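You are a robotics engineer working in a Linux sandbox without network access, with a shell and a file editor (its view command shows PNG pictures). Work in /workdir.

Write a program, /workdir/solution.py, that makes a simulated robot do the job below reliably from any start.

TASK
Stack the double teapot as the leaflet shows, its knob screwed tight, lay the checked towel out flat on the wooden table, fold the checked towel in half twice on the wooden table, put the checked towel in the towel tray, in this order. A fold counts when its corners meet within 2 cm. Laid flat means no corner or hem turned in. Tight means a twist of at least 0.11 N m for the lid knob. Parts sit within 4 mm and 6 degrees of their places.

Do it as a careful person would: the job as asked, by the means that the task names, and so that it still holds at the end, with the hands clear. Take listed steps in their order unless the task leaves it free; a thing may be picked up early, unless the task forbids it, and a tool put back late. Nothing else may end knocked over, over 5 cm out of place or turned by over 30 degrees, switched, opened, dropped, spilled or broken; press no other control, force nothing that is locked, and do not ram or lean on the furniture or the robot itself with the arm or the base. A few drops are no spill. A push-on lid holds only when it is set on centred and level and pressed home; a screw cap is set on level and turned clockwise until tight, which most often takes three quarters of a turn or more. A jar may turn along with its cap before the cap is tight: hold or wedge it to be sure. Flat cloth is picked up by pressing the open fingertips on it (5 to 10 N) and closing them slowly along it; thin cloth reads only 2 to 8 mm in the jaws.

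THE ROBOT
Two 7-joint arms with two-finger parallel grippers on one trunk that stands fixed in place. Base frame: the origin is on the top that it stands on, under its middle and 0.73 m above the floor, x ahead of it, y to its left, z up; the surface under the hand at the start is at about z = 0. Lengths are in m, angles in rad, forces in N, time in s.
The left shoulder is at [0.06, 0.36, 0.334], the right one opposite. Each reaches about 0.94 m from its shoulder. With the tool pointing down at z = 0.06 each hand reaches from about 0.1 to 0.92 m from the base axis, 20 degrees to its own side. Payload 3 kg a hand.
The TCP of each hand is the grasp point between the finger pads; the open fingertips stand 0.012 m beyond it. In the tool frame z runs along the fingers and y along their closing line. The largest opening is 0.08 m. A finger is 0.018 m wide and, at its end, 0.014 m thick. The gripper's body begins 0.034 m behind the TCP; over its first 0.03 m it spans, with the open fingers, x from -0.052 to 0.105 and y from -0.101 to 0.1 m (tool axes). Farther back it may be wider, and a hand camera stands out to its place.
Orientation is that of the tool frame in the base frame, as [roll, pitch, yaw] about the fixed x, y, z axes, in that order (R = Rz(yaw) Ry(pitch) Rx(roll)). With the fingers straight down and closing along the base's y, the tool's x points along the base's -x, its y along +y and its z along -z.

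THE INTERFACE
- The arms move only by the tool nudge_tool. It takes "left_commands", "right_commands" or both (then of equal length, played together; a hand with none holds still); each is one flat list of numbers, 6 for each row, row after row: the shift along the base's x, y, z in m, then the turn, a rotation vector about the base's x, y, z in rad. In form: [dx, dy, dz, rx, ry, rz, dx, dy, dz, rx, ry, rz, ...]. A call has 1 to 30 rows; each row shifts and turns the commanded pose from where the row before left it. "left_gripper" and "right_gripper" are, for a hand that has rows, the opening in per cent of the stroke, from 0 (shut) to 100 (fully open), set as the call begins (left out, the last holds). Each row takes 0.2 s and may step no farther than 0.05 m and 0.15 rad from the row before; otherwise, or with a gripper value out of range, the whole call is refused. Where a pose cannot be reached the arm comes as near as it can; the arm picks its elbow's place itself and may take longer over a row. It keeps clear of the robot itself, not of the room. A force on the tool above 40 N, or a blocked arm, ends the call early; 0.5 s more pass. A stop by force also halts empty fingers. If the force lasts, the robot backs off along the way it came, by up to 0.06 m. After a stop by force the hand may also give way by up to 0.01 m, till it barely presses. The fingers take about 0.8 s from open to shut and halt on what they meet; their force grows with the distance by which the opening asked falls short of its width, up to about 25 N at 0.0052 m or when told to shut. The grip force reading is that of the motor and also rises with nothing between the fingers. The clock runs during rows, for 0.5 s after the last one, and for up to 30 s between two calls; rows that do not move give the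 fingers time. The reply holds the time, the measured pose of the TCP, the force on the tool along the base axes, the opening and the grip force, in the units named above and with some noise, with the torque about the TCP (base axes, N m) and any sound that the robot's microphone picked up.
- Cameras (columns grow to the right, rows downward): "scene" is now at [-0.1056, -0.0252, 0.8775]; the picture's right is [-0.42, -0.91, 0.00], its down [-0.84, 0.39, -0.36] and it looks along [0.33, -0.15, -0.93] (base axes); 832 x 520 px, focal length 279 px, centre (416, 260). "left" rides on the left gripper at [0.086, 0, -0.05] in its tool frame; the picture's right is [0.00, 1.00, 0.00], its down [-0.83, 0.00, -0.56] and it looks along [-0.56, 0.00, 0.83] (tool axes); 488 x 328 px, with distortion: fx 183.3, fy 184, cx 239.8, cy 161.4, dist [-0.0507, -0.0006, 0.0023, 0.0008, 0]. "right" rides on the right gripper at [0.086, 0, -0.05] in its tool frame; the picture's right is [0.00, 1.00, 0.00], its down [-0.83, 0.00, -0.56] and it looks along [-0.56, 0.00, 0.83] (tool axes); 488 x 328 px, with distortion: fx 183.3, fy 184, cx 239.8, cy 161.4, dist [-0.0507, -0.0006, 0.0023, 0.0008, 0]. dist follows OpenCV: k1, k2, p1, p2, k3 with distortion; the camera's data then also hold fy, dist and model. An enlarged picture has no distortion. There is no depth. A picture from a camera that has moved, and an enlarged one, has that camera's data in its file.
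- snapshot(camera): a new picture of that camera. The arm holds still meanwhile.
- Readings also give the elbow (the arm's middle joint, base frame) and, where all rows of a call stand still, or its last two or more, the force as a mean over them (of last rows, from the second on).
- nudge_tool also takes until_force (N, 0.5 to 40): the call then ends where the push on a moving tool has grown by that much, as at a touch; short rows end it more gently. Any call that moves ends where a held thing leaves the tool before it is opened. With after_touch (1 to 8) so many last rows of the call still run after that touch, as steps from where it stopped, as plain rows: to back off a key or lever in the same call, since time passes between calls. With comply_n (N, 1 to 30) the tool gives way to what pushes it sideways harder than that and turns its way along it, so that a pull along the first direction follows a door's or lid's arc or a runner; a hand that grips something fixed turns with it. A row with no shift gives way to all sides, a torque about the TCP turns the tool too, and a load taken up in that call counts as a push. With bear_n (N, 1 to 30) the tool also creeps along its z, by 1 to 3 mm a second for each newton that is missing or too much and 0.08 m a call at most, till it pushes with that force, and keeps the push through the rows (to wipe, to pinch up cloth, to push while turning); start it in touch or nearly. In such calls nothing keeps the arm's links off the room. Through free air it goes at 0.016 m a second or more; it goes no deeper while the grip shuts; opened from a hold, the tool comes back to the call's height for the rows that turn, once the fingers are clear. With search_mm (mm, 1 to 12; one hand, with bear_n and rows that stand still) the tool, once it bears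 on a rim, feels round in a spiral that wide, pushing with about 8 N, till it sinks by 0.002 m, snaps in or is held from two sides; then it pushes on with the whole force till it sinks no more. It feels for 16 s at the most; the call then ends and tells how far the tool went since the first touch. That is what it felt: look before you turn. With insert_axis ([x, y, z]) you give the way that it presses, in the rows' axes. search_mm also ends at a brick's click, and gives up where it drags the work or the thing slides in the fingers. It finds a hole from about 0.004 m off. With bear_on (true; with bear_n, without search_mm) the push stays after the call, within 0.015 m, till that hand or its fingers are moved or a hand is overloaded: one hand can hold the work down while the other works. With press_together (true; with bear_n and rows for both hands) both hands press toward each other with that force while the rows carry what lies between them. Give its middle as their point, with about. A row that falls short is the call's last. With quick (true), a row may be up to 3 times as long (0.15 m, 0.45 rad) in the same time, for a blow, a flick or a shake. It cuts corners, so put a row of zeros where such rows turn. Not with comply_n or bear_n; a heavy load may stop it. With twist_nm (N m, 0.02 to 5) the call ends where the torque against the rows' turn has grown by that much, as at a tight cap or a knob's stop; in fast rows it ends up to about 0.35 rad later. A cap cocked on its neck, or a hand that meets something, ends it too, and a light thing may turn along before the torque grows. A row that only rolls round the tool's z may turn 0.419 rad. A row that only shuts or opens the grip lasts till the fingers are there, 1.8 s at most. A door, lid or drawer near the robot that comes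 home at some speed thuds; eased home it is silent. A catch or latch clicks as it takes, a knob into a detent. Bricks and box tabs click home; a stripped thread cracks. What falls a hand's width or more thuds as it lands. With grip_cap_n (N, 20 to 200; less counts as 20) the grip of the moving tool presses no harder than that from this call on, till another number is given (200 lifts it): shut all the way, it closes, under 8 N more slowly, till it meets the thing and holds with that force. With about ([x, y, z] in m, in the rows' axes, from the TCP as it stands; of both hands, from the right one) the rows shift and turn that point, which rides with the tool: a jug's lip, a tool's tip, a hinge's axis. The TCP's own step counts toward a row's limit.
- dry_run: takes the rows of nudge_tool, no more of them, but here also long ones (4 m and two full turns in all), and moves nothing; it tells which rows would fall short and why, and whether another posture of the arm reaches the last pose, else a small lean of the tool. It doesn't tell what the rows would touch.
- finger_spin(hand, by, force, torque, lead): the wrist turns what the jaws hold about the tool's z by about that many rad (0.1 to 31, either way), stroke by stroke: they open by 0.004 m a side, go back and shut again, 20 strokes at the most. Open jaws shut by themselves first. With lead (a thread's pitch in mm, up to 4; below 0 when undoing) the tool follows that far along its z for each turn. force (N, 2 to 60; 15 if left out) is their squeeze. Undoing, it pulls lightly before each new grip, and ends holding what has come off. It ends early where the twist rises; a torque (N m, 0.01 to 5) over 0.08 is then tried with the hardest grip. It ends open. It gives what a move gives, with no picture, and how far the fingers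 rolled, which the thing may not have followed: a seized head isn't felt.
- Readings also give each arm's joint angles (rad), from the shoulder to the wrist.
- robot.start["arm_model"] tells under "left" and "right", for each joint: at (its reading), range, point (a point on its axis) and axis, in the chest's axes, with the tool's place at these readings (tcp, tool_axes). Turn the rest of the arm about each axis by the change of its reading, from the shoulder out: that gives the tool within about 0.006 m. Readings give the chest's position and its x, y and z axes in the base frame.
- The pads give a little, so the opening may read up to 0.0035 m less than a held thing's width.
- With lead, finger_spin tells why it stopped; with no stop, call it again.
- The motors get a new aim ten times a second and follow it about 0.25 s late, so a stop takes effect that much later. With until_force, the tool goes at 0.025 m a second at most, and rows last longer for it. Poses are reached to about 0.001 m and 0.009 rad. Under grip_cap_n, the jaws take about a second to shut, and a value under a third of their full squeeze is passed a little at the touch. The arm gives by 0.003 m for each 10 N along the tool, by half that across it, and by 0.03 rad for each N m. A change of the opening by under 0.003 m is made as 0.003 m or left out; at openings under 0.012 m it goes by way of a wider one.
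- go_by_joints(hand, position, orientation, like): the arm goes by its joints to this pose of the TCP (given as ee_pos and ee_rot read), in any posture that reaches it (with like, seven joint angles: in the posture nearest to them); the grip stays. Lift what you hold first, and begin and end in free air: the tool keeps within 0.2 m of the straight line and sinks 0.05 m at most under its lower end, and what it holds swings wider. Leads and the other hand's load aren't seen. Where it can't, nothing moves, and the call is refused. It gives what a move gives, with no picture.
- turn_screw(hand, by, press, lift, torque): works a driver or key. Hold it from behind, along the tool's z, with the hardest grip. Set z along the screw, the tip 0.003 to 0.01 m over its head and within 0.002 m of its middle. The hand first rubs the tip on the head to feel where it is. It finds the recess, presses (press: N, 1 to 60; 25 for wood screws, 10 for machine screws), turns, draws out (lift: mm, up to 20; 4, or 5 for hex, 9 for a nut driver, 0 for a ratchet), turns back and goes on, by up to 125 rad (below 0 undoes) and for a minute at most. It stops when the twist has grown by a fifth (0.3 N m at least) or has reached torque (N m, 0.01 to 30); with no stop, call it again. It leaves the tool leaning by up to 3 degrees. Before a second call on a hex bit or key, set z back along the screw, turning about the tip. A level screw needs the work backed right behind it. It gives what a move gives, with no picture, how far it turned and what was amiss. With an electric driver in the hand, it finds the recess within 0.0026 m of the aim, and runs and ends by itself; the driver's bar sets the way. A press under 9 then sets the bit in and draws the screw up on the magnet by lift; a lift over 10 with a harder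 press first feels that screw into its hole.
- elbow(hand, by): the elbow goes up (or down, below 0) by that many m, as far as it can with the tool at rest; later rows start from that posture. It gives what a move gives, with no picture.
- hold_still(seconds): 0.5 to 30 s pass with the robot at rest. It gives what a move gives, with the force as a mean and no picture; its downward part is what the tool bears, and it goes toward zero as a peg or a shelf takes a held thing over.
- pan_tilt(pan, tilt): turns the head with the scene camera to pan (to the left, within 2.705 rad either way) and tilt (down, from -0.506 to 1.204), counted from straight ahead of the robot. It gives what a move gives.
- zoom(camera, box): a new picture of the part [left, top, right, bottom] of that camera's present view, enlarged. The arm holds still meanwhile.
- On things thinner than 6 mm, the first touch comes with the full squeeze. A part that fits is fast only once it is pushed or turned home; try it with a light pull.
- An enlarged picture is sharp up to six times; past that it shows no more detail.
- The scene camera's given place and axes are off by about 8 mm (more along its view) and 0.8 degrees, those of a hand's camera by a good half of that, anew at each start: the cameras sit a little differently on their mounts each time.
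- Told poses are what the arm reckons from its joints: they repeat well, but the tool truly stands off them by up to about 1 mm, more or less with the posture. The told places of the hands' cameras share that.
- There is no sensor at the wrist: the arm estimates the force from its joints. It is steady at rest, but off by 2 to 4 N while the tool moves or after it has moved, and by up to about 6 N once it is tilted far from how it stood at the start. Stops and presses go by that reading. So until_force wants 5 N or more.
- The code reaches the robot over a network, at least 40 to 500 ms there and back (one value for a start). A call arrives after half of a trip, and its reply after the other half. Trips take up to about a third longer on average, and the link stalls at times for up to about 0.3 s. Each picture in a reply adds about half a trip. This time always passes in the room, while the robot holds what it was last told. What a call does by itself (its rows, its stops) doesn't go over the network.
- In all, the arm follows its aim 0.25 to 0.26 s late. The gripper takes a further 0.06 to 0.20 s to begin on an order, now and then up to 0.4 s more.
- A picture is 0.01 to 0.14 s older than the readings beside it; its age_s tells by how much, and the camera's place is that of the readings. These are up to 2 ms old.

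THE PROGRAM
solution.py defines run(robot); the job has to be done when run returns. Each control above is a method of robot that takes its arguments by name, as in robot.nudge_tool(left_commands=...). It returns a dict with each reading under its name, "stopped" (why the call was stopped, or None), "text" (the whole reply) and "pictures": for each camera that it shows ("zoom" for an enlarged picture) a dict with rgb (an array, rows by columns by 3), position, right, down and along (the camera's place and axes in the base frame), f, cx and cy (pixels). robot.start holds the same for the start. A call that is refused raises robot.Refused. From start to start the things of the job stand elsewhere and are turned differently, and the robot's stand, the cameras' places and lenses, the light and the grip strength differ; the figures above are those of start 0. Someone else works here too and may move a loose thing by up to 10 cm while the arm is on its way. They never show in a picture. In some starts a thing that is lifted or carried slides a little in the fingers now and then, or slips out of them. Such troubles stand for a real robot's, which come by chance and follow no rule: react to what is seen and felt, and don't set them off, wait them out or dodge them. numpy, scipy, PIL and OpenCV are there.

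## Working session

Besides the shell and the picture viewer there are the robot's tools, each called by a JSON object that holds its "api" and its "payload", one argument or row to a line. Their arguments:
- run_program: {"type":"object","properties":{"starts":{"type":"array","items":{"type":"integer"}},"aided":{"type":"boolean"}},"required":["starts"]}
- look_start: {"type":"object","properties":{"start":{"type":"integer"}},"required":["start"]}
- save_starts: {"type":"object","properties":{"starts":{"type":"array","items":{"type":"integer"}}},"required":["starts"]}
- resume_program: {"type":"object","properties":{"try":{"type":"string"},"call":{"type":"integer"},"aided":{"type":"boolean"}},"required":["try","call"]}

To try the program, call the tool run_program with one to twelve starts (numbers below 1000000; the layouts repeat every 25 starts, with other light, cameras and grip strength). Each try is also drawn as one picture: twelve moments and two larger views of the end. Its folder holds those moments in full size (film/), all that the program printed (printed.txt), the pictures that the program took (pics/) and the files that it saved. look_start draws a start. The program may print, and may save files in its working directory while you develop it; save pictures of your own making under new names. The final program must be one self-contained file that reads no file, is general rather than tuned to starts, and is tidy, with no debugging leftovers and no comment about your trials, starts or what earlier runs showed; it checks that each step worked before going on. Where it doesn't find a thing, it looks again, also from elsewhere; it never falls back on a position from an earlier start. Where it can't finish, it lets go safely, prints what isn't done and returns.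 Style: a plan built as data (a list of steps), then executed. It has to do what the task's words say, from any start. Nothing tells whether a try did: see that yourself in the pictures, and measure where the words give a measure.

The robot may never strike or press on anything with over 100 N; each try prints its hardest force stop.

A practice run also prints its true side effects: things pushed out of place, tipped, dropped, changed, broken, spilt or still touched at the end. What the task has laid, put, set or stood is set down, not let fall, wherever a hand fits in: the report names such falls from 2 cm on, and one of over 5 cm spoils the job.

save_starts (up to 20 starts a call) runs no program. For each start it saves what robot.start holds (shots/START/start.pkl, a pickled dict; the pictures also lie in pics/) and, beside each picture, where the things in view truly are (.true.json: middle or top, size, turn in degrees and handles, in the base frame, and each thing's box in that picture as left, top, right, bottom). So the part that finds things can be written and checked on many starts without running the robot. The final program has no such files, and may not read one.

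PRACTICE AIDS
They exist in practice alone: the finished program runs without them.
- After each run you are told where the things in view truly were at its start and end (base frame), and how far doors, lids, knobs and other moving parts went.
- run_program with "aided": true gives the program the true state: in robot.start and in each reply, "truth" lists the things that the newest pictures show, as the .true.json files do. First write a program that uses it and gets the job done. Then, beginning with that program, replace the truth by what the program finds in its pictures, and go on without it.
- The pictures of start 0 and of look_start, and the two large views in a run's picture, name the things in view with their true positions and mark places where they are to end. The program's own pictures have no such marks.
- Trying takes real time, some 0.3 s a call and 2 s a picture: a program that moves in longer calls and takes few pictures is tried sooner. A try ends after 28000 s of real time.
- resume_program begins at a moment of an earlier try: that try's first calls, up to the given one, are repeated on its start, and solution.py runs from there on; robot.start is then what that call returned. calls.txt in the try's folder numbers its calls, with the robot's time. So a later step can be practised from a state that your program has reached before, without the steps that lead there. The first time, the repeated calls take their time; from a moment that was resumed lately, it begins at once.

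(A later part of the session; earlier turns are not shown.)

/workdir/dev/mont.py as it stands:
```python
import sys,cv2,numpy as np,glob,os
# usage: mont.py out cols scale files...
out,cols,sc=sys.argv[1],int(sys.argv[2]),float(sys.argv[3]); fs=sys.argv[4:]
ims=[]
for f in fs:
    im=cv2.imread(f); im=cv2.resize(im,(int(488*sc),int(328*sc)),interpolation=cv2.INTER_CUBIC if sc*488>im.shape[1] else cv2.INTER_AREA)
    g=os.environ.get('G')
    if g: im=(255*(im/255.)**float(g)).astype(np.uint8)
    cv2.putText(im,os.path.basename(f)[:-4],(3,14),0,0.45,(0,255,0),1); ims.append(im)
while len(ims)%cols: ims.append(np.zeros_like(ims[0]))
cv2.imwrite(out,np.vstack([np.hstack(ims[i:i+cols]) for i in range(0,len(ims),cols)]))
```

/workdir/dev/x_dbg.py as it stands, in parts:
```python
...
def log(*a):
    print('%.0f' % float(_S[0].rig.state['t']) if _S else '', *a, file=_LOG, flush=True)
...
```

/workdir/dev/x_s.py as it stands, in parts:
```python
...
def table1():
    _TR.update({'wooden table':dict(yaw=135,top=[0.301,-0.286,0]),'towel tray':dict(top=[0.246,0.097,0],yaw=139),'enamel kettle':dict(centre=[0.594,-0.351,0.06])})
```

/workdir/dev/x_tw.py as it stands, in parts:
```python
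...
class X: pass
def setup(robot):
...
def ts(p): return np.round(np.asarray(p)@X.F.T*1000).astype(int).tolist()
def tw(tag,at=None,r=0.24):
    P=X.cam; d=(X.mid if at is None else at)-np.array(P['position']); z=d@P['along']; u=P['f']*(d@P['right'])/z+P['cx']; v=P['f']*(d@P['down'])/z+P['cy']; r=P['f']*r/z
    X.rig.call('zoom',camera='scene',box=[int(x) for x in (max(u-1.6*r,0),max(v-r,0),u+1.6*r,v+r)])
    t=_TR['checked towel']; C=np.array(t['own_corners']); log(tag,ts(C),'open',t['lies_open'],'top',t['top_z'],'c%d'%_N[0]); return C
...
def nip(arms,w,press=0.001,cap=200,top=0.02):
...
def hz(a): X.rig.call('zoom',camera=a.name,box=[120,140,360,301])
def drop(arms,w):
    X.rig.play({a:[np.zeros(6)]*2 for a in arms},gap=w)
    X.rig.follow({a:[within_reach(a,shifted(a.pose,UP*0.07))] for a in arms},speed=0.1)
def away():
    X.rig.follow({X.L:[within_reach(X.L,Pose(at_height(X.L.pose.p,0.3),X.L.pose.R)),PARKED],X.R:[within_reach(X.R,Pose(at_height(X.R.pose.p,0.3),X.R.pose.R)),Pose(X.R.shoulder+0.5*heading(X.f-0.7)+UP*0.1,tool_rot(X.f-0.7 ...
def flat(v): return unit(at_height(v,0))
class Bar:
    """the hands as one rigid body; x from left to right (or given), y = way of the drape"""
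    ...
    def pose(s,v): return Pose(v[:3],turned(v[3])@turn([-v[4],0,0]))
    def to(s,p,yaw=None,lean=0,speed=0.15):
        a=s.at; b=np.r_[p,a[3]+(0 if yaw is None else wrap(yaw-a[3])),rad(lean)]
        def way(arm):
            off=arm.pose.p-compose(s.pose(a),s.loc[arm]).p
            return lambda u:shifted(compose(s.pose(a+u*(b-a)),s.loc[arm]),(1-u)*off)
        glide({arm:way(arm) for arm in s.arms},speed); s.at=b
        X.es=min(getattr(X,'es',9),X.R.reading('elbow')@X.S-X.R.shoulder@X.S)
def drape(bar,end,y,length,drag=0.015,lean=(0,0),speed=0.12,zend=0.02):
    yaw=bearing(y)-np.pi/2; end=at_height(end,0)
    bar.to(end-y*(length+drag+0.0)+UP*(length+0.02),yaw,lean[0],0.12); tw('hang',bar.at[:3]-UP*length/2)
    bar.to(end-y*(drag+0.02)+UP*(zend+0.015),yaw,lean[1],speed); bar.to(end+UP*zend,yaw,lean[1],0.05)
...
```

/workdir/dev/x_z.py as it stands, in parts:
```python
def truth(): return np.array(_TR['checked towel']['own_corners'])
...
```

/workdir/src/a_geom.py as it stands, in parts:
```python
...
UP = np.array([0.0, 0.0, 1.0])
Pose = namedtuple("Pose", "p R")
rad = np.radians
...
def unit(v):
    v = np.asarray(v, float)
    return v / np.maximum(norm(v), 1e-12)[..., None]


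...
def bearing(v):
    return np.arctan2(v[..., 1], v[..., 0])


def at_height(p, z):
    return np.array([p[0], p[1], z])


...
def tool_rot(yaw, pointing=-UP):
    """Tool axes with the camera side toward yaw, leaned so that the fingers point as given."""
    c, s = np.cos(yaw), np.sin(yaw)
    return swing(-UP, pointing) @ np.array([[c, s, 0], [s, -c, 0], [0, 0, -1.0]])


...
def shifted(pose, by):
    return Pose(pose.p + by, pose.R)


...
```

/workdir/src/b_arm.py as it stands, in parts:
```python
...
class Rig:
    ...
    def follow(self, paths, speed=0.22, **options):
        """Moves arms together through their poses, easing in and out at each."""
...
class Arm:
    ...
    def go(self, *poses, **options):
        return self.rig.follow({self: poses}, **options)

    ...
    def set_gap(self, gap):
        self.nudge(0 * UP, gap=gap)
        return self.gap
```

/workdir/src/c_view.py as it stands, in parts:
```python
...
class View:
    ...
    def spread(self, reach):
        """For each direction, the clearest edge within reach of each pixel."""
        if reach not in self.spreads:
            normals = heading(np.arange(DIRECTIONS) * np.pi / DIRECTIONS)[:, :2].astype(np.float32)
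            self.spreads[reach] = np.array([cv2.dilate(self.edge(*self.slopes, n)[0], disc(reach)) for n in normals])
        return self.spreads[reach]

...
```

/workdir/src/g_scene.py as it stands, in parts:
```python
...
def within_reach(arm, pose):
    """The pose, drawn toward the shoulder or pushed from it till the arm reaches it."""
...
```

View /workdir/pics/m0.png

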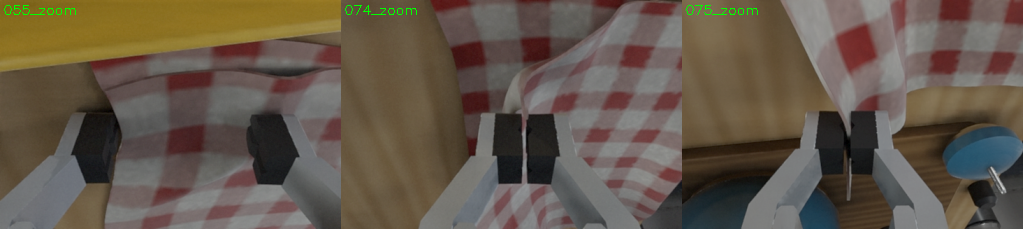

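```bash
cd /workdir
cat >> dev/x_s.py <<'E'
def ridge2(wl=0.07,lift=0.04,toward=0.0,wr=0.06,z=0.018,ins=0.014,pull=0.0,w2=None):
    C=truth(); a,b=(C[0]+C[1])/2,(C[2]+C[3])/2; M=at_height((a+b)/2,0); n=np.cross(UP,flat(b-a)); K=M+n*0.18; k=np.tan(rad(12)); L,R=X.L,X.R
    GR=Pose(M+n*ins,tool_rot(bearing(-n),unit(-UP+k*n)))
    X.rig.follow({L:[within_reach(L,Pose(at_height(K,0.2),tool_rot(bearing(n)))),Pose(K-n*0.012+UP*0.045,tool_rot(bearing(n),unit(-UP-k*n)))],R:[within_reach(R,shifted(GR,UP*0.2)),shifted(GR,UP*0.06-n*0.02)]},gap=wl)
    nip([L],wl,top=0.024); hz(R)
    L.go(shifted(L.pose,UP*lift-n*toward),speed=0.06); hz(R); log(ts(truth()))
    if z is None: R.go(shifted(GR,UP*0.04),gap=wr); nip([R],wr,top=0.024)
    else: R.go(shifted(GR,UP*0.05),shifted(GR,UP*z),gap=wr,speed=0.08); hz(R); R.set_gap(0)
    log('gap %.1f'%(1000*R.gap)); L.go(Pose(at_height(K-n*0.012,0.06),L.pose.R),speed=0.08) if 0 else None
    X.rig.follow({L:[Pose(at_height(K-n*(0.012-pull),0.07),L.pose.R)],R:[Pose(at_height(R.pose.p,0.07),R.pose.R)]},speed=0.06); hz(R)
    y=X.T; bar=Bar([L,R],x=np.cross(flat(np.cross(n,UP)),UP)); bar.to(at_height(bar.at[:3],0.17),speed=0.08)
    drape(bar,bar.at[:3]+y*0.06,y,0.145,lean=(0,0),speed=0.06,zend=0.028)
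    drop([L,R],0.05); away(); C=tw('fold2',r=0.17); log('ERR2',spread(C))
E
cat > dev/x_e.py <<'E'
def run(robot):
  try:
    table1(); setup(robot); tw('start')
    ridge2()
  except (Trouble,SystemExit) as t: log('END',t)
E
./mx
```

```text
(no output)
```

{"api": "resume_program", "payload": {
  "try": "034_start1",
  "call": 34,
  "aided": true
}}

```text
start 1: the program ran to its end; ended at 120 s after 24 calls; force stops 0; side effects: none; picture: runs/040_start1/film.png
truly, at the start (base frame, m): enamel kettle middle [0.594, -0.351, 0.06], turned 45.0 degrees; enamel teapot middle [0.713, -0.506, 0.05], turned -25.0 degrees; tea strainer middle [0.798, -0.398, 0.038], turned -105.0 degrees; teapot lid middle [0.673, -0.174, 0.03], turned -22.0 degrees; knob collar middle [0.882, -0.442, 0.004], turned 75.0 degrees; lid knob middle [0.779, -0.221, 0.01], turned 25.0 degrees; checked towel middle [0.381, -0.181, 0.01], its own corners [[0.566, -0.15, 0.001], [0.346, 0.016, 0.001], [0.379, -0.189, 0.013], [0.4, -0.386, 0.002]], 60% lying open; wooden table top [0.301, -0.286, 0.0], turned 135.0 degrees; towel tray top [0.246, 0.097, 0.004], turned 139.0 degrees; teapot leaflet middle [0.485, -0.632, 0.133], turned 126.0 degrees; drying board middle [0.658, -0.375, 0.005], turned 135.0 degrees
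truly, at the end (base frame, m): enamel kettle middle [0.594, -0.351, 0.06], turned 45.0 degrees; enamel teapot middle [0.713, -0.506, 0.05], turned -25.0 degrees; tea strainer middle [0.798, -0.398, 0.038], turned -105.0 degrees; teapot lid middle [0.673, -0.174, 0.03], turned -22.0 degrees; knob collar middle [0.882, -0.442, 0.004], turned 75.0 degrees; lid knob middle [0.779, -0.221, 0.01], turned 25.0 degrees; checked towel middle [0.482, -0.073, 0.005], its own corners [[0.355, -0.059, 0.003], [0.375, -0.096, 0.007], [0.366, -0.093, 0.003], [0.373, -0.093, 0.004]], 28% lying open; wooden table top [0.301, -0.286, 0.0], turned 135.0 degrees; towel tray top [0.246, 0.097, 0.004], turned 139.0 degrees; drying board middle [0.658, -0.375, 0.005], turned 135.0 degrees
```

```bash
cd /workdir; ./lg 040 190 | sed 's/, /,/g'; G=0.7 python dev/mont.py pics/m0.png 3 0.7 $(ls runs/040_start1/pics/*zoom.png | tail -6)
```

```text
-- 040_start1
80 start [[228,185,3],[243,186,6],[535,183,1],[521,187,2]] open 0.52 top 0.018 c2
94   pinch l z16.4 F4.0 gap 3.8>3.5
95 [[235,228,4],[251,226,6],[525,221,1],[511,222,2]]
100 gap 7.3
106 hang [[240,219,7],[250,207,46],[288,190,20],[286,199,29]] open 0.11 top 0.177 c18
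120 fold2 [[293,209,3],[333,197,7],[325,193,3],[330,198,4]] open 0.28 top 0.028 c24
120 ERR2 42
```

View /workdir/pics/m0.png

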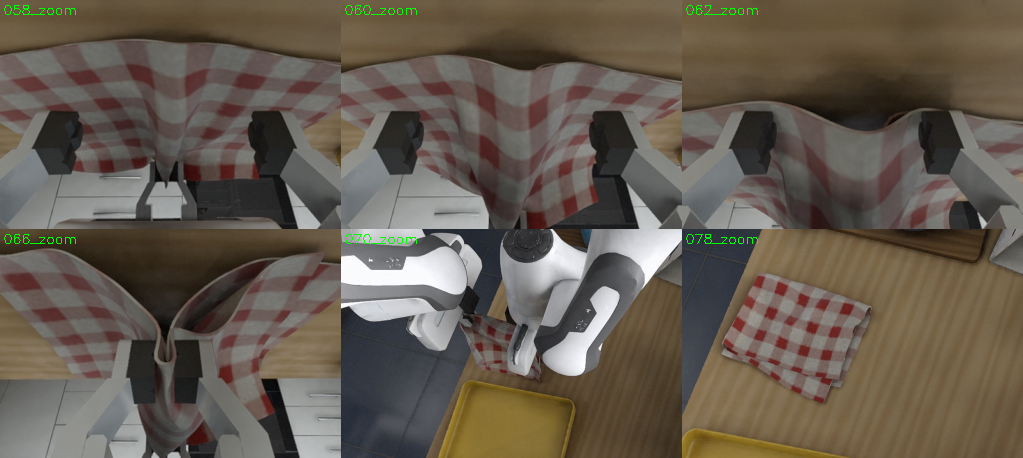

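```bash
cd /workdir && ls && wc -l src/*.py dev/x_*.py && cat mk mx lg && cat src/a_geom.py src/b_arm.py
```

```text
__pycache__
dev
lg
mk
mx
pics
runs
shots
solution.py
src
start0
tab.txt
   99 src/a_geom.py
  134 src/b_arm.py
  154 src/c_view.py
   90 src/d_shapes.py
  177 src/e_fit.py
   56 src/f_table.py
   85 src/g_scene.py
  162 src/h_survey.py
  179 src/i_grasp.py
  154 src/j_teapot.py
   54 src/k_outline.py
   56 src/z_plan.py
   52 dev/x_dbg.py
    5 dev/x_e.py
   40 dev/x_gather.py
   38 dev/x_p.py
   14 dev/x_reach.py
   41 dev/x_s.py
   26 dev/x_screw.py
   18 dev/x_stack.py
   19 dev/x_tq.py
   93 dev/x_tw.py
   36 dev/x_z.py
 1782 total
#!/bin/bash
# mk [extras...]: build solution.py from src (plus development files)
cd /workdir; cat src/[a-z]_*.py "$@" > solution.py; python -m py_compile solution.py
./mk dev/x_dbg.py dev/x_tw.py dev/x_z.py dev/x_p.py dev/x_s.py "$@" dev/x_e.py; python -c "import ast;ast.parse(open('solution.py').read())"
#!/bin/bash
# lg RUN [width]: logs of a run
for d in /workdir/runs/$1_start*; do echo "-- $(basename $d)"; cut -c1-${2:-200} $d/log.txt; done
import itertools
from collections import namedtuple

import cv2
import numpy as np
from scipy.ndimage import gaussian_filter1d, minimum_filter1d
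from scipy.optimize import least_squares
from scipy.spatial import cKDTree
from scipy.spatial.transform import Rotation

# ---------------------------------------------------------------- geometry

UP = np.array([0.0, 0.0, 1.0])
Pose = namedtuple("Pose", "p R")
rad = np.radians


class Trouble(Exception):
    """A step did not work out and may be tried again."""


def norm(v):
    return np.linalg.norm(v, axis=-1)


def unit(v):
    v = np.asarray(v, float)
    return v / np.maximum(norm(v), 1e-12)[..., None]


def wrap(angle):
    return (angle + np.pi) % (2 * np.pi) - np.pi


def heading(angle):
    angle = np.asarray(angle, float)
    return np.stack([np.cos(angle), np.sin(angle), 0 * angle], -1)


def bearing(v):
    return np.arctan2(v[..., 1], v[..., 0])


def at_height(p, z):
    return np.array([p[0], p[1], z])


def turn(rotvec):
    return Rotation.from_rotvec(rotvec).as_matrix()


def turned(angle):
    return turn(UP * angle)


def rotvec(R):
    return Rotation.from_matrix(R).as_rotvec()


def angle_between(a, b):
    return np.arctan2(norm(np.cross(a, b)), np.dot(a, b))


def swing(a, b):
    """The least rotation that takes direction a to direction b."""
    return turn(unit(np.cross(a, b)) * angle_between(a, b))


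def tool_rot(yaw, pointing=-UP):
    """Tool axes with the camera side toward yaw, leaned so that the fingers point as given."""
    c, s = np.cos(yaw), np.sin(yaw)
    return swing(-UP, pointing) @ np.array([[c, s, 0], [s, -c, 0], [0, 0, -1.0]])


def tool_yaw(R):
    return bearing(swing(R[:, 2], -UP) @ R[:, 0])


def compose(a, b):
    return Pose(a.p + a.R @ b.p, a.R @ b.R)


def inverse(a):
    return Pose(-a.R.T @ a.p, a.R.T)


def shifted(pose, by):
    return Pose(pose.p + by, pose.R)


def about(pose, pivot, R):
    """The pose turned about a point, with both the point and the turn given in its own frame."""
    return compose(pose, Pose(pivot - R @ pivot, R))


def carry(pose, points):
    return pose.p + np.asarray(points) @ pose.R.T


# ---------------------------------------------------------------- arms

UPPER_ARM, FOREARM, WRIST_BACK, WRIST_SIDE = 0.3266, 0.3928, 0.207, 0.088
STROKE = 0.08


class Rig:
    """The robot with its latest readings."""

    def __init__(self, robot):
        self.robot = robot
        self.state = dict(robot.start)
        self.left, self.right = Arm(self, "left", rad(135)), Arm(self, "right", rad(225))

    def call(self, control, **arguments):
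        reply = getattr(self.robot, control)(**arguments)
        self.state.update(reply)
        return reply

    def play(self, rows, gap=None, **options):
        """Plays rows, given by arm. Tells whether a stop that was asked for ended them."""
        count = len(next(iter(rows.values())))
        for part in np.array_split(np.arange(count), (count + 29) // 30):
            arguments = dict(options)
            for arm, own in rows.items():
                arguments[arm.name + "_commands"] = np.asarray(own, float)[part].ravel().tolist()
                if gap is not None:
                    arguments[arm.name + "_gripper"] = float(np.clip(100 * gap / STROKE, 0, 100))
            stopped = self.call("nudge_tool", **arguments)["stopped"]
            if stopped and ("as was asked" in stopped or "by the amount" in stopped):
                return True
            if stopped:
                raise Trouble(stopped)
        return False

    def follow(self, paths, speed=0.22, **options):
        """Moves arms together through their poses, easing in and out at each."""
        rows = {arm: [] for arm in paths}
        last = {arm: arm.pose for arm in paths}
        for goals in zip(*paths.values()):
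            legs = {arm: arm.leg(last[arm], goal) for arm, goal in zip(paths, goals)}
            for arm, own in paced(legs, speed).items():
                rows[arm] += own
            last = dict(zip(paths, goals))
        return self.play(rows, **options)


def row_between(a, b):
    return np.r_[b.p - a.p, rotvec(b.R @ a.R.T)]


def paced(legs, speed):
    """Rows for legs (functions from 0..1 to poses) that start and end slowly."""
    effort = 0.0
    for leg in legs.values():
        poses = [leg(u) for u in np.linspace(0, 1, 9)]
        steps = np.array([row_between(a, b) for a, b in zip(poses, poses[1:])])
        effort = max(effort, 8 * norm(steps[:, :3]).max() / (0.2 * speed), 8 * norm(steps[:, 3:]).max() / 0.14)
    for count in itertools.count(1):
        shares = np.minimum(0.5 * np.minimum(np.arange(1, count + 1), np.arange(count, 0, -1)), 1.0)
        if shares.sum() >= effort:
            break
    marks = np.r_[0, np.cumsum(shares) / shares.sum()]
    poses = {arm: [leg(u) for u in marks] for arm, leg in legs.items()}
    return {arm: [row_between(a, b) for a, b in zip(own, own[1:])] for arm, own in poses.items()}


class Arm:
    def __init__(self, rig, name, middle_yaw):
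        self.rig, self.name, self.middle_yaw = rig, name, middle_yaw
        self.shoulder = np.array(rig.state["chest position"]) + rig.state["arm_model"][name]["point"][0]
        self.mount, self.wood, self.load = np.zeros(6), None, None

    def reading(self, key):
        return np.array(self.rig.state[self.name + "_" + key], float)

    @property
    def pose(self):
        return Pose(self.reading("ee_pos"), Rotation.from_euler("xyz", self.reading("ee_rot")).as_matrix())

    @property
    def gap(self):
        return float(self.reading("finger_gap"))

    def azimuth(self, p):
        return bearing(p - self.shoulder)

    def radius(self, p):
        return norm((p - self.shoulder)[:2])

    def roll(self, pose):
        """How far the last joint stands from the middle of its range."""
        return wrap(tool_yaw(pose.R) - self.azimuth(pose.p) - self.middle_yaw)

    def joints(self, pose):
        """Elbow and wrist for a pose, and how far the wrist is from the shoulder."""
        outward = unit(np.cross(pose.R[:, 2], heading(self.azimuth(pose.p) - np.pi / 2))) * -1
        wrist = pose.p - WRIST_BACK * pose.R[:, 2] - WRIST_SIDE * outward
        span, along = norm(wrist - self.shoulder), unit(wrist - self.shoulder)
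        run = min((UPPER_ARM ** 2 - FOREARM ** 2 + span ** 2) / (2 * span), UPPER_ARM)
        rise = np.sqrt(max(UPPER_ARM ** 2 - run ** 2, 0))
        return self.shoulder + run * along + rise * unit(UP - along[2] * along), wrist, span

    def reaches(self, pose):
        return 0.225 < self.joints(pose)[2] < 0.712 and abs(self.roll(pose)) < rad(152)

    def leg(self, a, b):
        """The way between two poses: straight if short, else round the shoulder."""
        start, sweep = self.azimuth(a.p), wrap(self.azimuth(b.p) - self.azimuth(a.p))
        yaw, spin = tool_yaw(a.R), sweep + self.roll(b) - self.roll(a)
        near = min(self.radius(a.p), self.radius(b.p))
        curved = self.radius((a.p + b.p) / 2) < min(near, 0.36) - 0.01

        def pose_at(u):
            p = a.p + u * (b.p - a.p)
            if curved:
                reach = self.radius(a.p) + u * (self.radius(b.p) - self.radius(a.p))
                p = at_height(self.shoulder + reach * heading(start + u * sweep), p[2])
            return Pose(p, tool_rot(yaw + u * spin, unit((1 - u) * a.R[:, 2] + u * b.R[:, 2])))

        return pose_at

    def go(self, *poses, **options):
        return self.rig.follow({self: poses}, **options)

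    def nudge(self, by, count=1, spin=0.0, rest=0, **options):
        rows = [np.r_[np.asarray(by) / count, UP * spin / count]] * count + [np.zeros(6)] * rest
        return self.rig.play({self: rows}, **options)

    def set_gap(self, gap):
        self.nudge(0 * UP, gap=gap)
        return self.gap
```

```bash
cd /workdir && cat dev/x_dbg.py dev/x_tw.py dev/x_s.py dev/x_e.py
```

```text
# ---- development tracing
import time as _time, traceback as _tb
np.set_printoptions(precision=4, suppress=True, linewidth=170)
_LOG = open('log.txt', 'w'); _S = []; _TR = {}
_NAMES = dict(kettle='enamel kettle', teapot='enamel teapot', strainer='tea strainer', lid='teapot lid', knob='lid knob', collar='knob collar')
def log(*a):
    print('%.0f' % float(_S[0].rig.state['t']) if _S else '', *a, file=_LOG, flush=True)
def _mm(v): return '(' + ' '.join('%.1f' % (1000 * x) for x in v) + ')'
def _err(kind, pose):
    t = _TR.get(_NAMES[kind.name])
    if not t: return ''
    d = carry(pose, kind.centre) - t['centre']
    if kind.limbs: d += heading(rad(t['yaw'])) * (0.003 if kind is TEAPOT else 0.0017)
    return 'err' + _mm(d) + ' tilt %.0f/%s' % (np.degrees(tilt_of(pose)), t['tilt'])
_Scene_init = Scene.__init__
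def _init(self, robot):
    if 'arm_model' not in robot.start:
        robot.start['arm_model'] = {'left': {'point': [[0.06, 0.36, 0]]}, 'right': {'point': [[0.06, -0.36, 0]]}}; robot.start['chest position'] = [0, 0, 0.334]
    _Scene_init(self, robot); _S.append(self)
Scene.__init__ = _init
_call = Rig.call; _N = [0, 0]
def _traced_call(self, control, **kw):
    r = _call(self, control, **kw); _N[0] += 1; _N[1] += control == 'zoom'
    for t in r.get('truth') or []: _TR[t['name']] = t
    extra = [x for x in r['text'].split('\n') if 'heard' in x or 'short' in x or 'reach' in x]
    if (r['stopped'] and 'as was asked' not in r['stopped']) or extra: log('   call', _N[0], str(r['stopped'])[8:80], [x[:10] + x[-90:] for x in extra], r.get('right_ee_pos'))
    return r
Rig.call = _traced_call
def _wrap(name, show):
    f = globals()[name]
    def g(*a, **k):
        t0 = _time.process_time(); r = f(*a, **k); m = show(r, *a, **k)
        if m: log(name, m, '[c%d p%d %.1fs]' % (_N[0], _N[1], _time.process_time() - t0))
        return r
    globals()[name] = g
_wrap('fit', lambda r, kind, poses, views, span, rise=1, *a, **k: None if span == 0.015 or span == 0.016 else '%s %.2f %s %s' % (kind.name, r[0], _mm(r[1].p), _err(kind, r[1])))
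_wrap('calibrate', lambda r, s: _mm(s.right.mount))
_wrap('detect', lambda r, kind, *a: kind.name + str([(round(float(q), 2), p.p[:2].round(3).tolist()) for q, p in r]))
_wrap('choose_grasp', lambda r, s, kind, pose, things, leans=0, *a, **k: None if leans == (0,) else kind.name + (' None' if r is None else ' lean %.0f tilt %.0f roll %.0f' % (np.degrees(angle_between(-r.R[:, 2], pose.R[:, 2])), np.degrees(angle_between(r.R[:, 2], -UP)), np.degrees(s.right.roll(r)))))
_wrap('pick', lambda r, s, kind, tool: 'gap %.4f' % s.right.gap)
_wrap('feel_way', lambda r, arm, g, *a, **k: '%s dz %.1f' % (r, 1000 * (arm.pose.p[2] - g.p[2])))
_wrap('set_down', lambda r, s, g: _mm(s.right.pose.p))
_wrap('seen_in_hand', lambda r, s, v: _err(s.right.load.kind, compose(s.right.pose, s.right.load.pose)))
_succeeds = succeeds
def succeeds(scene, name, action, *a):
    log('==', name, '[c%d]' % _N[0])
    def traced(*a):
        try: action(*a)
        except Trouble as t: log('TROUBLE', t); raise
    return _succeeds(scene, name, traced, *a)
# ---- towel experiments (aided)
_L={0: [0.5923, 0.0338, 0.3231], 1: [0.6083, -0.0785, 0.3212], 2: [0.4851, -0.0084, 0.3271], 3: [0.6003, -0.0188, 0.306], 4: [0.6047, 0.0371, 0.3303], 5: [0.4834, -0.0389, 0.3798], 6: [0.6394, 0.0254, 0.3905], 7: [0.5347, 0.0123, 0.3251], 8: [0.5367, -0.0232, 0.3087], 9: [0.5669, 0.0525, 0.3565], 10: [0.557, -0.0549, 0.3454], 11: [0.5328, 0.0478, 0.3874], 12: [0.5755, 0.0202, 0.2984], 13: [0.6123, 0.01, 0.343], 14: [0.4835, -0.0402, 0.3624], 15: [0.6558, 0.0258, 0.3743], 16: [0.6169, -0.0519, 0.2944], 17: [0.5571, -0.0508, 0.3551], 18: [0.5583, -0.0457, 0.3456], 19: [0.5971, -0.0014, 0.3179], 20: [0.5279, -0.0221, 0.2838], 21: [0.4845, 0.0264, 0.3851], 22: [0.5513, -0.0948, 0.3177], 23: [0.4846, 0.0174, 0.3115], 24: [0.5566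, -0.0557, 0.3205]}
def which(robot): return min(_L,key=lambda s:np.linalg.norm(np.array(_L[s])-robot.start['left_ee_pos']))
class X: pass
def setup(robot):
    sc=Scene(robot); X.sc=sc; X.rig=sc.rig; X.L,X.R=sc.left,sc.right
    X.cam=robot.start['pictures'].get('scene') if 'pictures' in robot.start else None
    r=sc.rig.call('snapshot',camera='scene'); X.cam=r['pictures']['scene']
    for t in robot.start.get('truth') or []: _TR.setdefault(t['name'],t)
    X.f=rad(_TR['wooden table']['yaw']-90); X.S,X.T=heading(X.f),heading(X.f-np.pi/2); X.F=np.array([X.T,X.S,UP])
    X.edge=np.array(_TR['wooden table']['top'])@X.S+0.395
    t=_TR['towel tray']; X.tray=Pose(at_height(t.get('top',t.get('centre')),0),turned(rad(t['yaw'])))
    X.t0=(carry(X.tray,TRAY_RIM)@X.T).max(); X.t1=np.array(_TR['enamel kettle']['centre'])@X.T-0.082
    X.mid=X.T*(X.t0+X.t1)/2+X.S*(X.edge-0.21)
    return sc
def ts(p): return np.round(np.asarray(p)@X.F.T*1000).astype(int).tolist()
def tw(tag,at=None,r=0.24):
    P=X.cam; d=(X.mid if at is None else at)-np.array(P['position']); z=d@P['along']; u=P['f']*(d@P['right'])/z+P['cx']; v=P['f']*(d@P['down'])/z+P['cy']; r=P['f']*r/z
    X.rig.call('zoom',camera='scene',box=[int(x) for x in (max(u-1.6*r,0),max(v-r,0),u+1.6*r,v+r)])
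    t=_TR['checked towel']; C=np.array(t['own_corners']); log(tag,ts(C),'open',t['lies_open'],'top',t['top_z'],'c%d'%_N[0]); return C
def hands(tag): log(tag,*['%s %s F%.1f gap%.1f'%(a.name[0],ts(a.pose.p),a.reading('wrist_force')[2],1000*a.gap) for a in (X.L,X.R)])
def glide(ways,speed=0.15,**k):
    X.rig.play(paced(ways,speed),**k)

def hover(goals,w):
    X.rig.follow({a:[within_reach(a,Pose(at_height(a.pose.p,max(a.pose.p[2],0.2)),a.pose.R)),within_reach(a,Pose(at_height(g.p,0.2),g.R)),Pose(at_height(g.p,0.04),g.R)] for a,g in goals.items()},gap=w)
def safely(f,*a,**k):
    for _ in range(3):
        try: return f(*a,**k)
        except Trouble as t: log('  SPIKE',str(t)[8:40])
def nip(arms,w,press=0.001,cap=200,top=0.02):
    zs=[]
    for a in arms:
        for f in (5,6,7):
            safely(a.nudge,UP*(0.007-a.pose.p[2]),int((a.pose.p[2]-0.007)/0.003)+1,until_force=f)
            if a.pose.p[2]<top-0.002: break
        zs.append(a.pose.p[2])
    safely(X.rig.play,{a:[np.r_[-UP*press,0,0,0]] for a in arms}); F=[a.reading('wrist_force')[2] for a in arms]
    safely(X.rig.play,{a:[np.zeros(6)] for a in arms},gap=0,grip_cap_n=cap); g=[a.gap for a in arms]
    X.rig.play({a:[np.r_[UP*0.006,0,0,0]]*2 for a in arms})
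    log('  pinch',*['%s z%.1f F%.1f gap %.1f>%.1f'%(a.name[0],1000*z,f,1000*q,1000*a.gap) for a,z,f,q in zip(arms,zs,F,g)])
    if min(a.gap for a in arms)<0.0012: raise SystemExit('missed')
def hz(a): X.rig.call('zoom',camera=a.name,box=[120,140,360,301])
def drop(arms,w):
    X.rig.play({a:[np.zeros(6)]*2 for a in arms},gap=w)
    X.rig.follow({a:[within_reach(a,shifted(a.pose,UP*0.07))] for a in arms},speed=0.1)
def away():
    X.rig.follow({X.L:[within_reach(X.L,Pose(at_height(X.L.pose.p,0.3),X.L.pose.R)),PARKED],X.R:[within_reach(X.R,Pose(at_height(X.R.pose.p,0.3),X.R.pose.R)),Pose(X.R.shoulder+0.5*heading(X.f-0.7)+UP*0.1,tool_rot(X.f-0.7+rad(160)))]})
def flat(v): return unit(at_height(v,0))
class Bar:
    """the hands as one rigid body; x from left to right (or given), y = way of the drape"""
    def __init__(s,arms,x=None,slack=0.0):
        s.arms=arms; m=np.mean([a.pose.p for a in arms],0); s.at=np.r_[m,bearing(arms[1].pose.p-arms[0].pose.p if x is None else x),0]
        inv=inverse(s.pose(s.at)); s.loc={a:compose(inv,a.pose) for a in arms}
        if len(arms)==2: s.loc={a:Pose(l.p*[1-slack/2/abs(l.p[0]),1,0],l.R) for a,l in s.loc.items()}
    def pose(s,v): return Pose(v[:3],turned(v[3])@turn([-v[4],0,0]))
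    def to(s,p,yaw=None,lean=0,speed=0.15):
        a=s.at; b=np.r_[p,a[3]+(0 if yaw is None else wrap(yaw-a[3])),rad(lean)]
        def way(arm):
            off=arm.pose.p-compose(s.pose(a),s.loc[arm]).p
            return lambda u:shifted(compose(s.pose(a+u*(b-a)),s.loc[arm]),(1-u)*off)
        glide({arm:way(arm) for arm in s.arms},speed); s.at=b
        X.es=min(getattr(X,'es',9),X.R.reading('elbow')@X.S-X.R.shoulder@X.S)
def drape(bar,end,y,length,drag=0.015,lean=(0,0),speed=0.12,zend=0.02):
    yaw=bearing(y)-np.pi/2; end=at_height(end,0)
    bar.to(end-y*(length+drag+0.0)+UP*(length+0.02),yaw,lean[0],0.12); tw('hang',bar.at[:3]-UP*length/2)
    bar.to(end-y*(drag+0.02)+UP*(zend+0.015),yaw,lean[1],speed); bar.to(end+UP*zend,yaw,lean[1],0.05)
def lay(C,w=0.05,L=0.04,e_in=0.016,slack=0.002,ang=0,zend=0.045,lean=-10,**k):
    e=flat(C[3]-C[0]); n=np.cross(e,UP); G={}
    for a,c,sg in ((X.L,C[0],1),(X.R,C[3],-1)):
        u=np.cos(rad(ang))*n+np.sin(rad(ang))*sg*e
        G[a]=Pose(c+u*(L-w/2)+(0 if ang else sg*e*e_in),tool_rot(bearing(-sg*e)+sg*rad(ang)))
    hover(G,w); nip([X.L,X.R],w,**k)
    bar=Bar([X.L,X.R],slack=slack); t=min(X.mid@X.T+0.005,X.t1-0.205)
    p=X.T*t+X.S*max(X.R.shoulder@X.S+0.52,bar.at[:3]@X.S)
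    bar.to(p+UP*0.41); bar.to(p+UP*0.41,bearing(X.T),10)
    drape(bar,X.T*t+X.S*(X.edge-0.04),X.S,0.37,lean=(35,lean),zend=zend); 
    X.rig.play({a:[np.r_[X.S*0.01,0,0,0]]*2+[np.zeros(6)] for a in (X.L,X.R)},gap=0.07)
    drop([X.L,X.R],0.07); away(); C=tw('flat'); log('sides',[int(1000*norm(C[i]-C[i-1])) for i in range(4)]); return C
def fold1(C,w=0.05,e_in=0.014,way=1,bias=0.0,unshear=0.0,**k):
    a,b=(C[0]+C[1])/2,(C[2]+C[3])/2; e=flat(b-a); n=flat(C[0]+C[3]-C[1]-C[2]); sh=unshear*((b-a)@n)/2
    a,b=a+n*sh,b-n*sh; log('shear %.1f'%np.degrees(e@n)); e=flat(b-a)
    hover({X.L:Pose(a+e*e_in+n*bias,tool_rot(bearing(-e))),X.R:Pose(b-e*e_in+n*bias,tool_rot(bearing(-e)))},w); nip([X.L,X.R],w,**k)
    bar=Bar([X.L,X.R],x=e*way,slack=0.0); t=X.t=min((X.t0+X.t1)/2+0.005,X.t1-0.205); bar.to(X.T*t+X.S*(bar.at[:3]@X.S)+UP*0.22,speed=0.1)
    drape(bar,X.T*t+X.S*(X.edge-(0.04 if way>0 else 0.21)),X.S*way,0.195,lean=(10,0),speed=0.08,zend=0.025)
    drop([X.L,X.R],w); away(); C=tw('fold1',r=0.2); log('ERR1',[ts(C[i]-C[j]) for i,j in ((0,1),(3,2))]); return C
def spread(C): return int(1000*max(norm((a-b)[:2]) for a in C for b in C))
def fold2(C,w=0.05,ins=(0.014,0.014),lean=12,way=-1,**k):
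    a,b=(C[0]+C[1])/2,(C[2]+C[3])/2; M=at_height((a+b)/2,0); K=X.T*X.t+X.S*(M@X.S+0.195); n=flat(K-M); lean=np.tan(rad(lean))
    hover({X.L:Pose(K-n*ins[0],tool_rot(bearing(n),unit(-UP-lean*n))),X.R:Pose(M+n*ins[1],tool_rot(bearing(-n),unit(-UP+lean*n)))},w); nip([X.L,X.R],w,top=0.022,**k)
    y=X.T*way; bar=Bar([X.L,X.R],x=np.cross(flat(np.cross(n,UP))*way,UP)); bar.to(at_height(bar.at[:3],0.06),speed=0.08); hz(X.R); bar.to(at_height(bar.at[:3],0.17),speed=0.08)
    drape(bar,bar.at[:3]+y*0.09,y,0.145,lean=(0,0),speed=0.06,zend=0.028)
    drop([X.L,X.R],w); away(); C=tw('fold2',r=0.17); log('ERR2',spread(C)); return C
def touch(a,top):
    for f in (5,6,7):
        safely(a.nudge,UP*(0.007-a.pose.p[2]),int((a.pose.p[2]-0.007)/0.003)+1,until_force=f)
        if a.pose.p[2]<top: break
def scoop1(a,c,n,e,w=0.05,out=0.01,ins=0.022,tilt=8,push=0.02,steps=4,walk=0.0,cam=-1,press=0.0005,sink=1.0):
    """c corner, n inward across the edge, e inward along it. push: slide past the edge before closing; walk: hand shift per half closing (+1 inner finger stays)"""
    th=rad(tilt); g=lambda z:Pose(at_height(c+n*(w/2-out-0.012*np.sin(th))+e*ins,z),tool_rot(bearing(cam*e),unit(-UP+n*np.tan(th))))
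    a.go(within_reach(a,Pose(at_height(a.pose.p,max(a.pose.p[2],0.15)),a.pose.R)),within_reach(a,g(0.15)),g(0.035),gap=w)
    z0=0.012*np.cos(th)+(w/2+0.014)*np.sin(th); touch(a,z0+0.004); z=a.pose.p[2]; F=[a.reading('wrist_force')[2]]
    if push is not None: safely(a.nudge,n*(out+push)-UP*press,4); F.append(a.reading('wrist_force')[2]); hz(a)
    for k in range(1,steps+1):
        d=w/2/steps; safely(a.nudge,n*walk*d-UP*sink*d*np.sin(th)*(k<steps),2,gap=w*(1-k/steps)); F.append(a.reading('wrist_force')[2])
    safely(a.set_gap,0); log('  scoop',a.name[0],'z %.1f/%.1f'%(1000*z,1000*z0),np.round(F).astype(int),'gap %.1f'%(1000*a.gap))
def report(a,n,e,js): T=truth(); log('   ',a.name[0],'gap %.1f'%(1000*a.gap),*['c%d'%j+_mm((T[j]-a.pose.p)@np.array([n,e,UP]).T) for j in js])
def trial2(kl,kr):
    C=truth(); log(ts(C)); n=flat(C[2]+C[3]-C[0]-C[1]); e=np.cross(UP,n); log('trial',kl,kr)
    def outer(js,n): return n*min(C[j]@n for j in js)+e*max(C[j]@e for j in js)
    scoop1(X.L,outer((0,1),n),n,e,**kl); scoop1(X.R,outer((2,3),-n),-n,e,**kr)
    X.rig.follow({X.L:[shifted(X.L.pose,UP*0.05+n*0.02)],X.R:[shifted(X.R.pose,UP*0.05-n*0.02)]},speed=0.08); hz(X.L); hz(X.R)
    report(X.L,n,e,(0,1)); report(X.R,-n,e,(3,2))
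def trial3(kl,kr):
    C=truth(); e=flat(C[2]+C[3]-C[0]-C[1]); n=np.cross(UP,e); log('trial',kl,kr)
    def outer(js,e): return n*min(C[j]@n for j in js)+e*max(C[j]@e for j in js)
    scoop1(X.L,outer((0,1),e),n,e,**kl); scoop1(X.R,outer((2,3),-e),n,-e,cam=1,**kr)
    X.rig.follow({X.L:[shifted(X.L.pose,UP*0.05+n*0.02)],X.R:[shifted(X.R.pose,UP*0.05+n*0.02)]},speed=0.08); hz(X.L); hz(X.R)
    report(X.L,n,e,(0,1)); report(X.R,n,-e,(3,2))
def table1():
    _TR.update({'wooden table':dict(yaw=135,top=[0.301,-0.286,0]),'towel tray':dict(top=[0.246,0.097,0],yaw=139),'enamel kettle':dict(centre=[0.594,-0.351,0.06])})
def ridge2(wl=0.07,lift=0.04,toward=0.0,wr=0.06,z=0.018,ins=0.014,pull=0.0,w2=None):
    C=truth(); a,b=(C[0]+C[1])/2,(C[2]+C[3])/2; M=at_height((a+b)/2,0); n=np.cross(UP,flat(b-a)); K=M+n*0.18; k=np.tan(rad(12)); L,R=X.L,X.R
    GR=Pose(M+n*ins,tool_rot(bearing(-n),unit(-UP+k*n)))
    X.rig.follow({L:[within_reach(L,Pose(at_height(K,0.2),tool_rot(bearing(n)))),Pose(K-n*0.012+UP*0.045,tool_rot(bearing(n),unit(-UP-k*n)))],R:[within_reach(R,shifted(GR,UP*0.2)),shifted(GR,UP*0.06-n*0.02)]},gap=wl)
    nip([L],wl,top=0.024); hz(R)
    L.go(shifted(L.pose,UP*lift-n*toward),speed=0.06); hz(R); log(ts(truth()))
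    if z is None: R.go(shifted(GR,UP*0.04),gap=wr); nip([R],wr,top=0.024)
    else: R.go(shifted(GR,UP*0.05),shifted(GR,UP*z),gap=wr,speed=0.08); hz(R); R.set_gap(0)
    log('gap %.1f'%(1000*R.gap)); L.go(Pose(at_height(K-n*0.012,0.06),L.pose.R),speed=0.08) if 0 else None
    X.rig.follow({L:[Pose(at_height(K-n*(0.012-pull),0.07),L.pose.R)],R:[Pose(at_height(R.pose.p,0.07),R.pose.R)]},speed=0.06); hz(R)
    y=X.T; bar=Bar([L,R],x=np.cross(flat(np.cross(n,UP)),UP)); bar.to(at_height(bar.at[:3],0.17),speed=0.08)
    drape(bar,bar.at[:3]+y*0.06,y,0.145,lean=(0,0),speed=0.06,zend=0.028)
    drop([L,R],0.05); away(); C=tw('fold2',r=0.17); log('ERR2',spread(C))
def run(robot):
  try:
    table1(); setup(robot); tw('start')
    ridge2()
  except (Trouble,SystemExit) as t: log('END',t)
```

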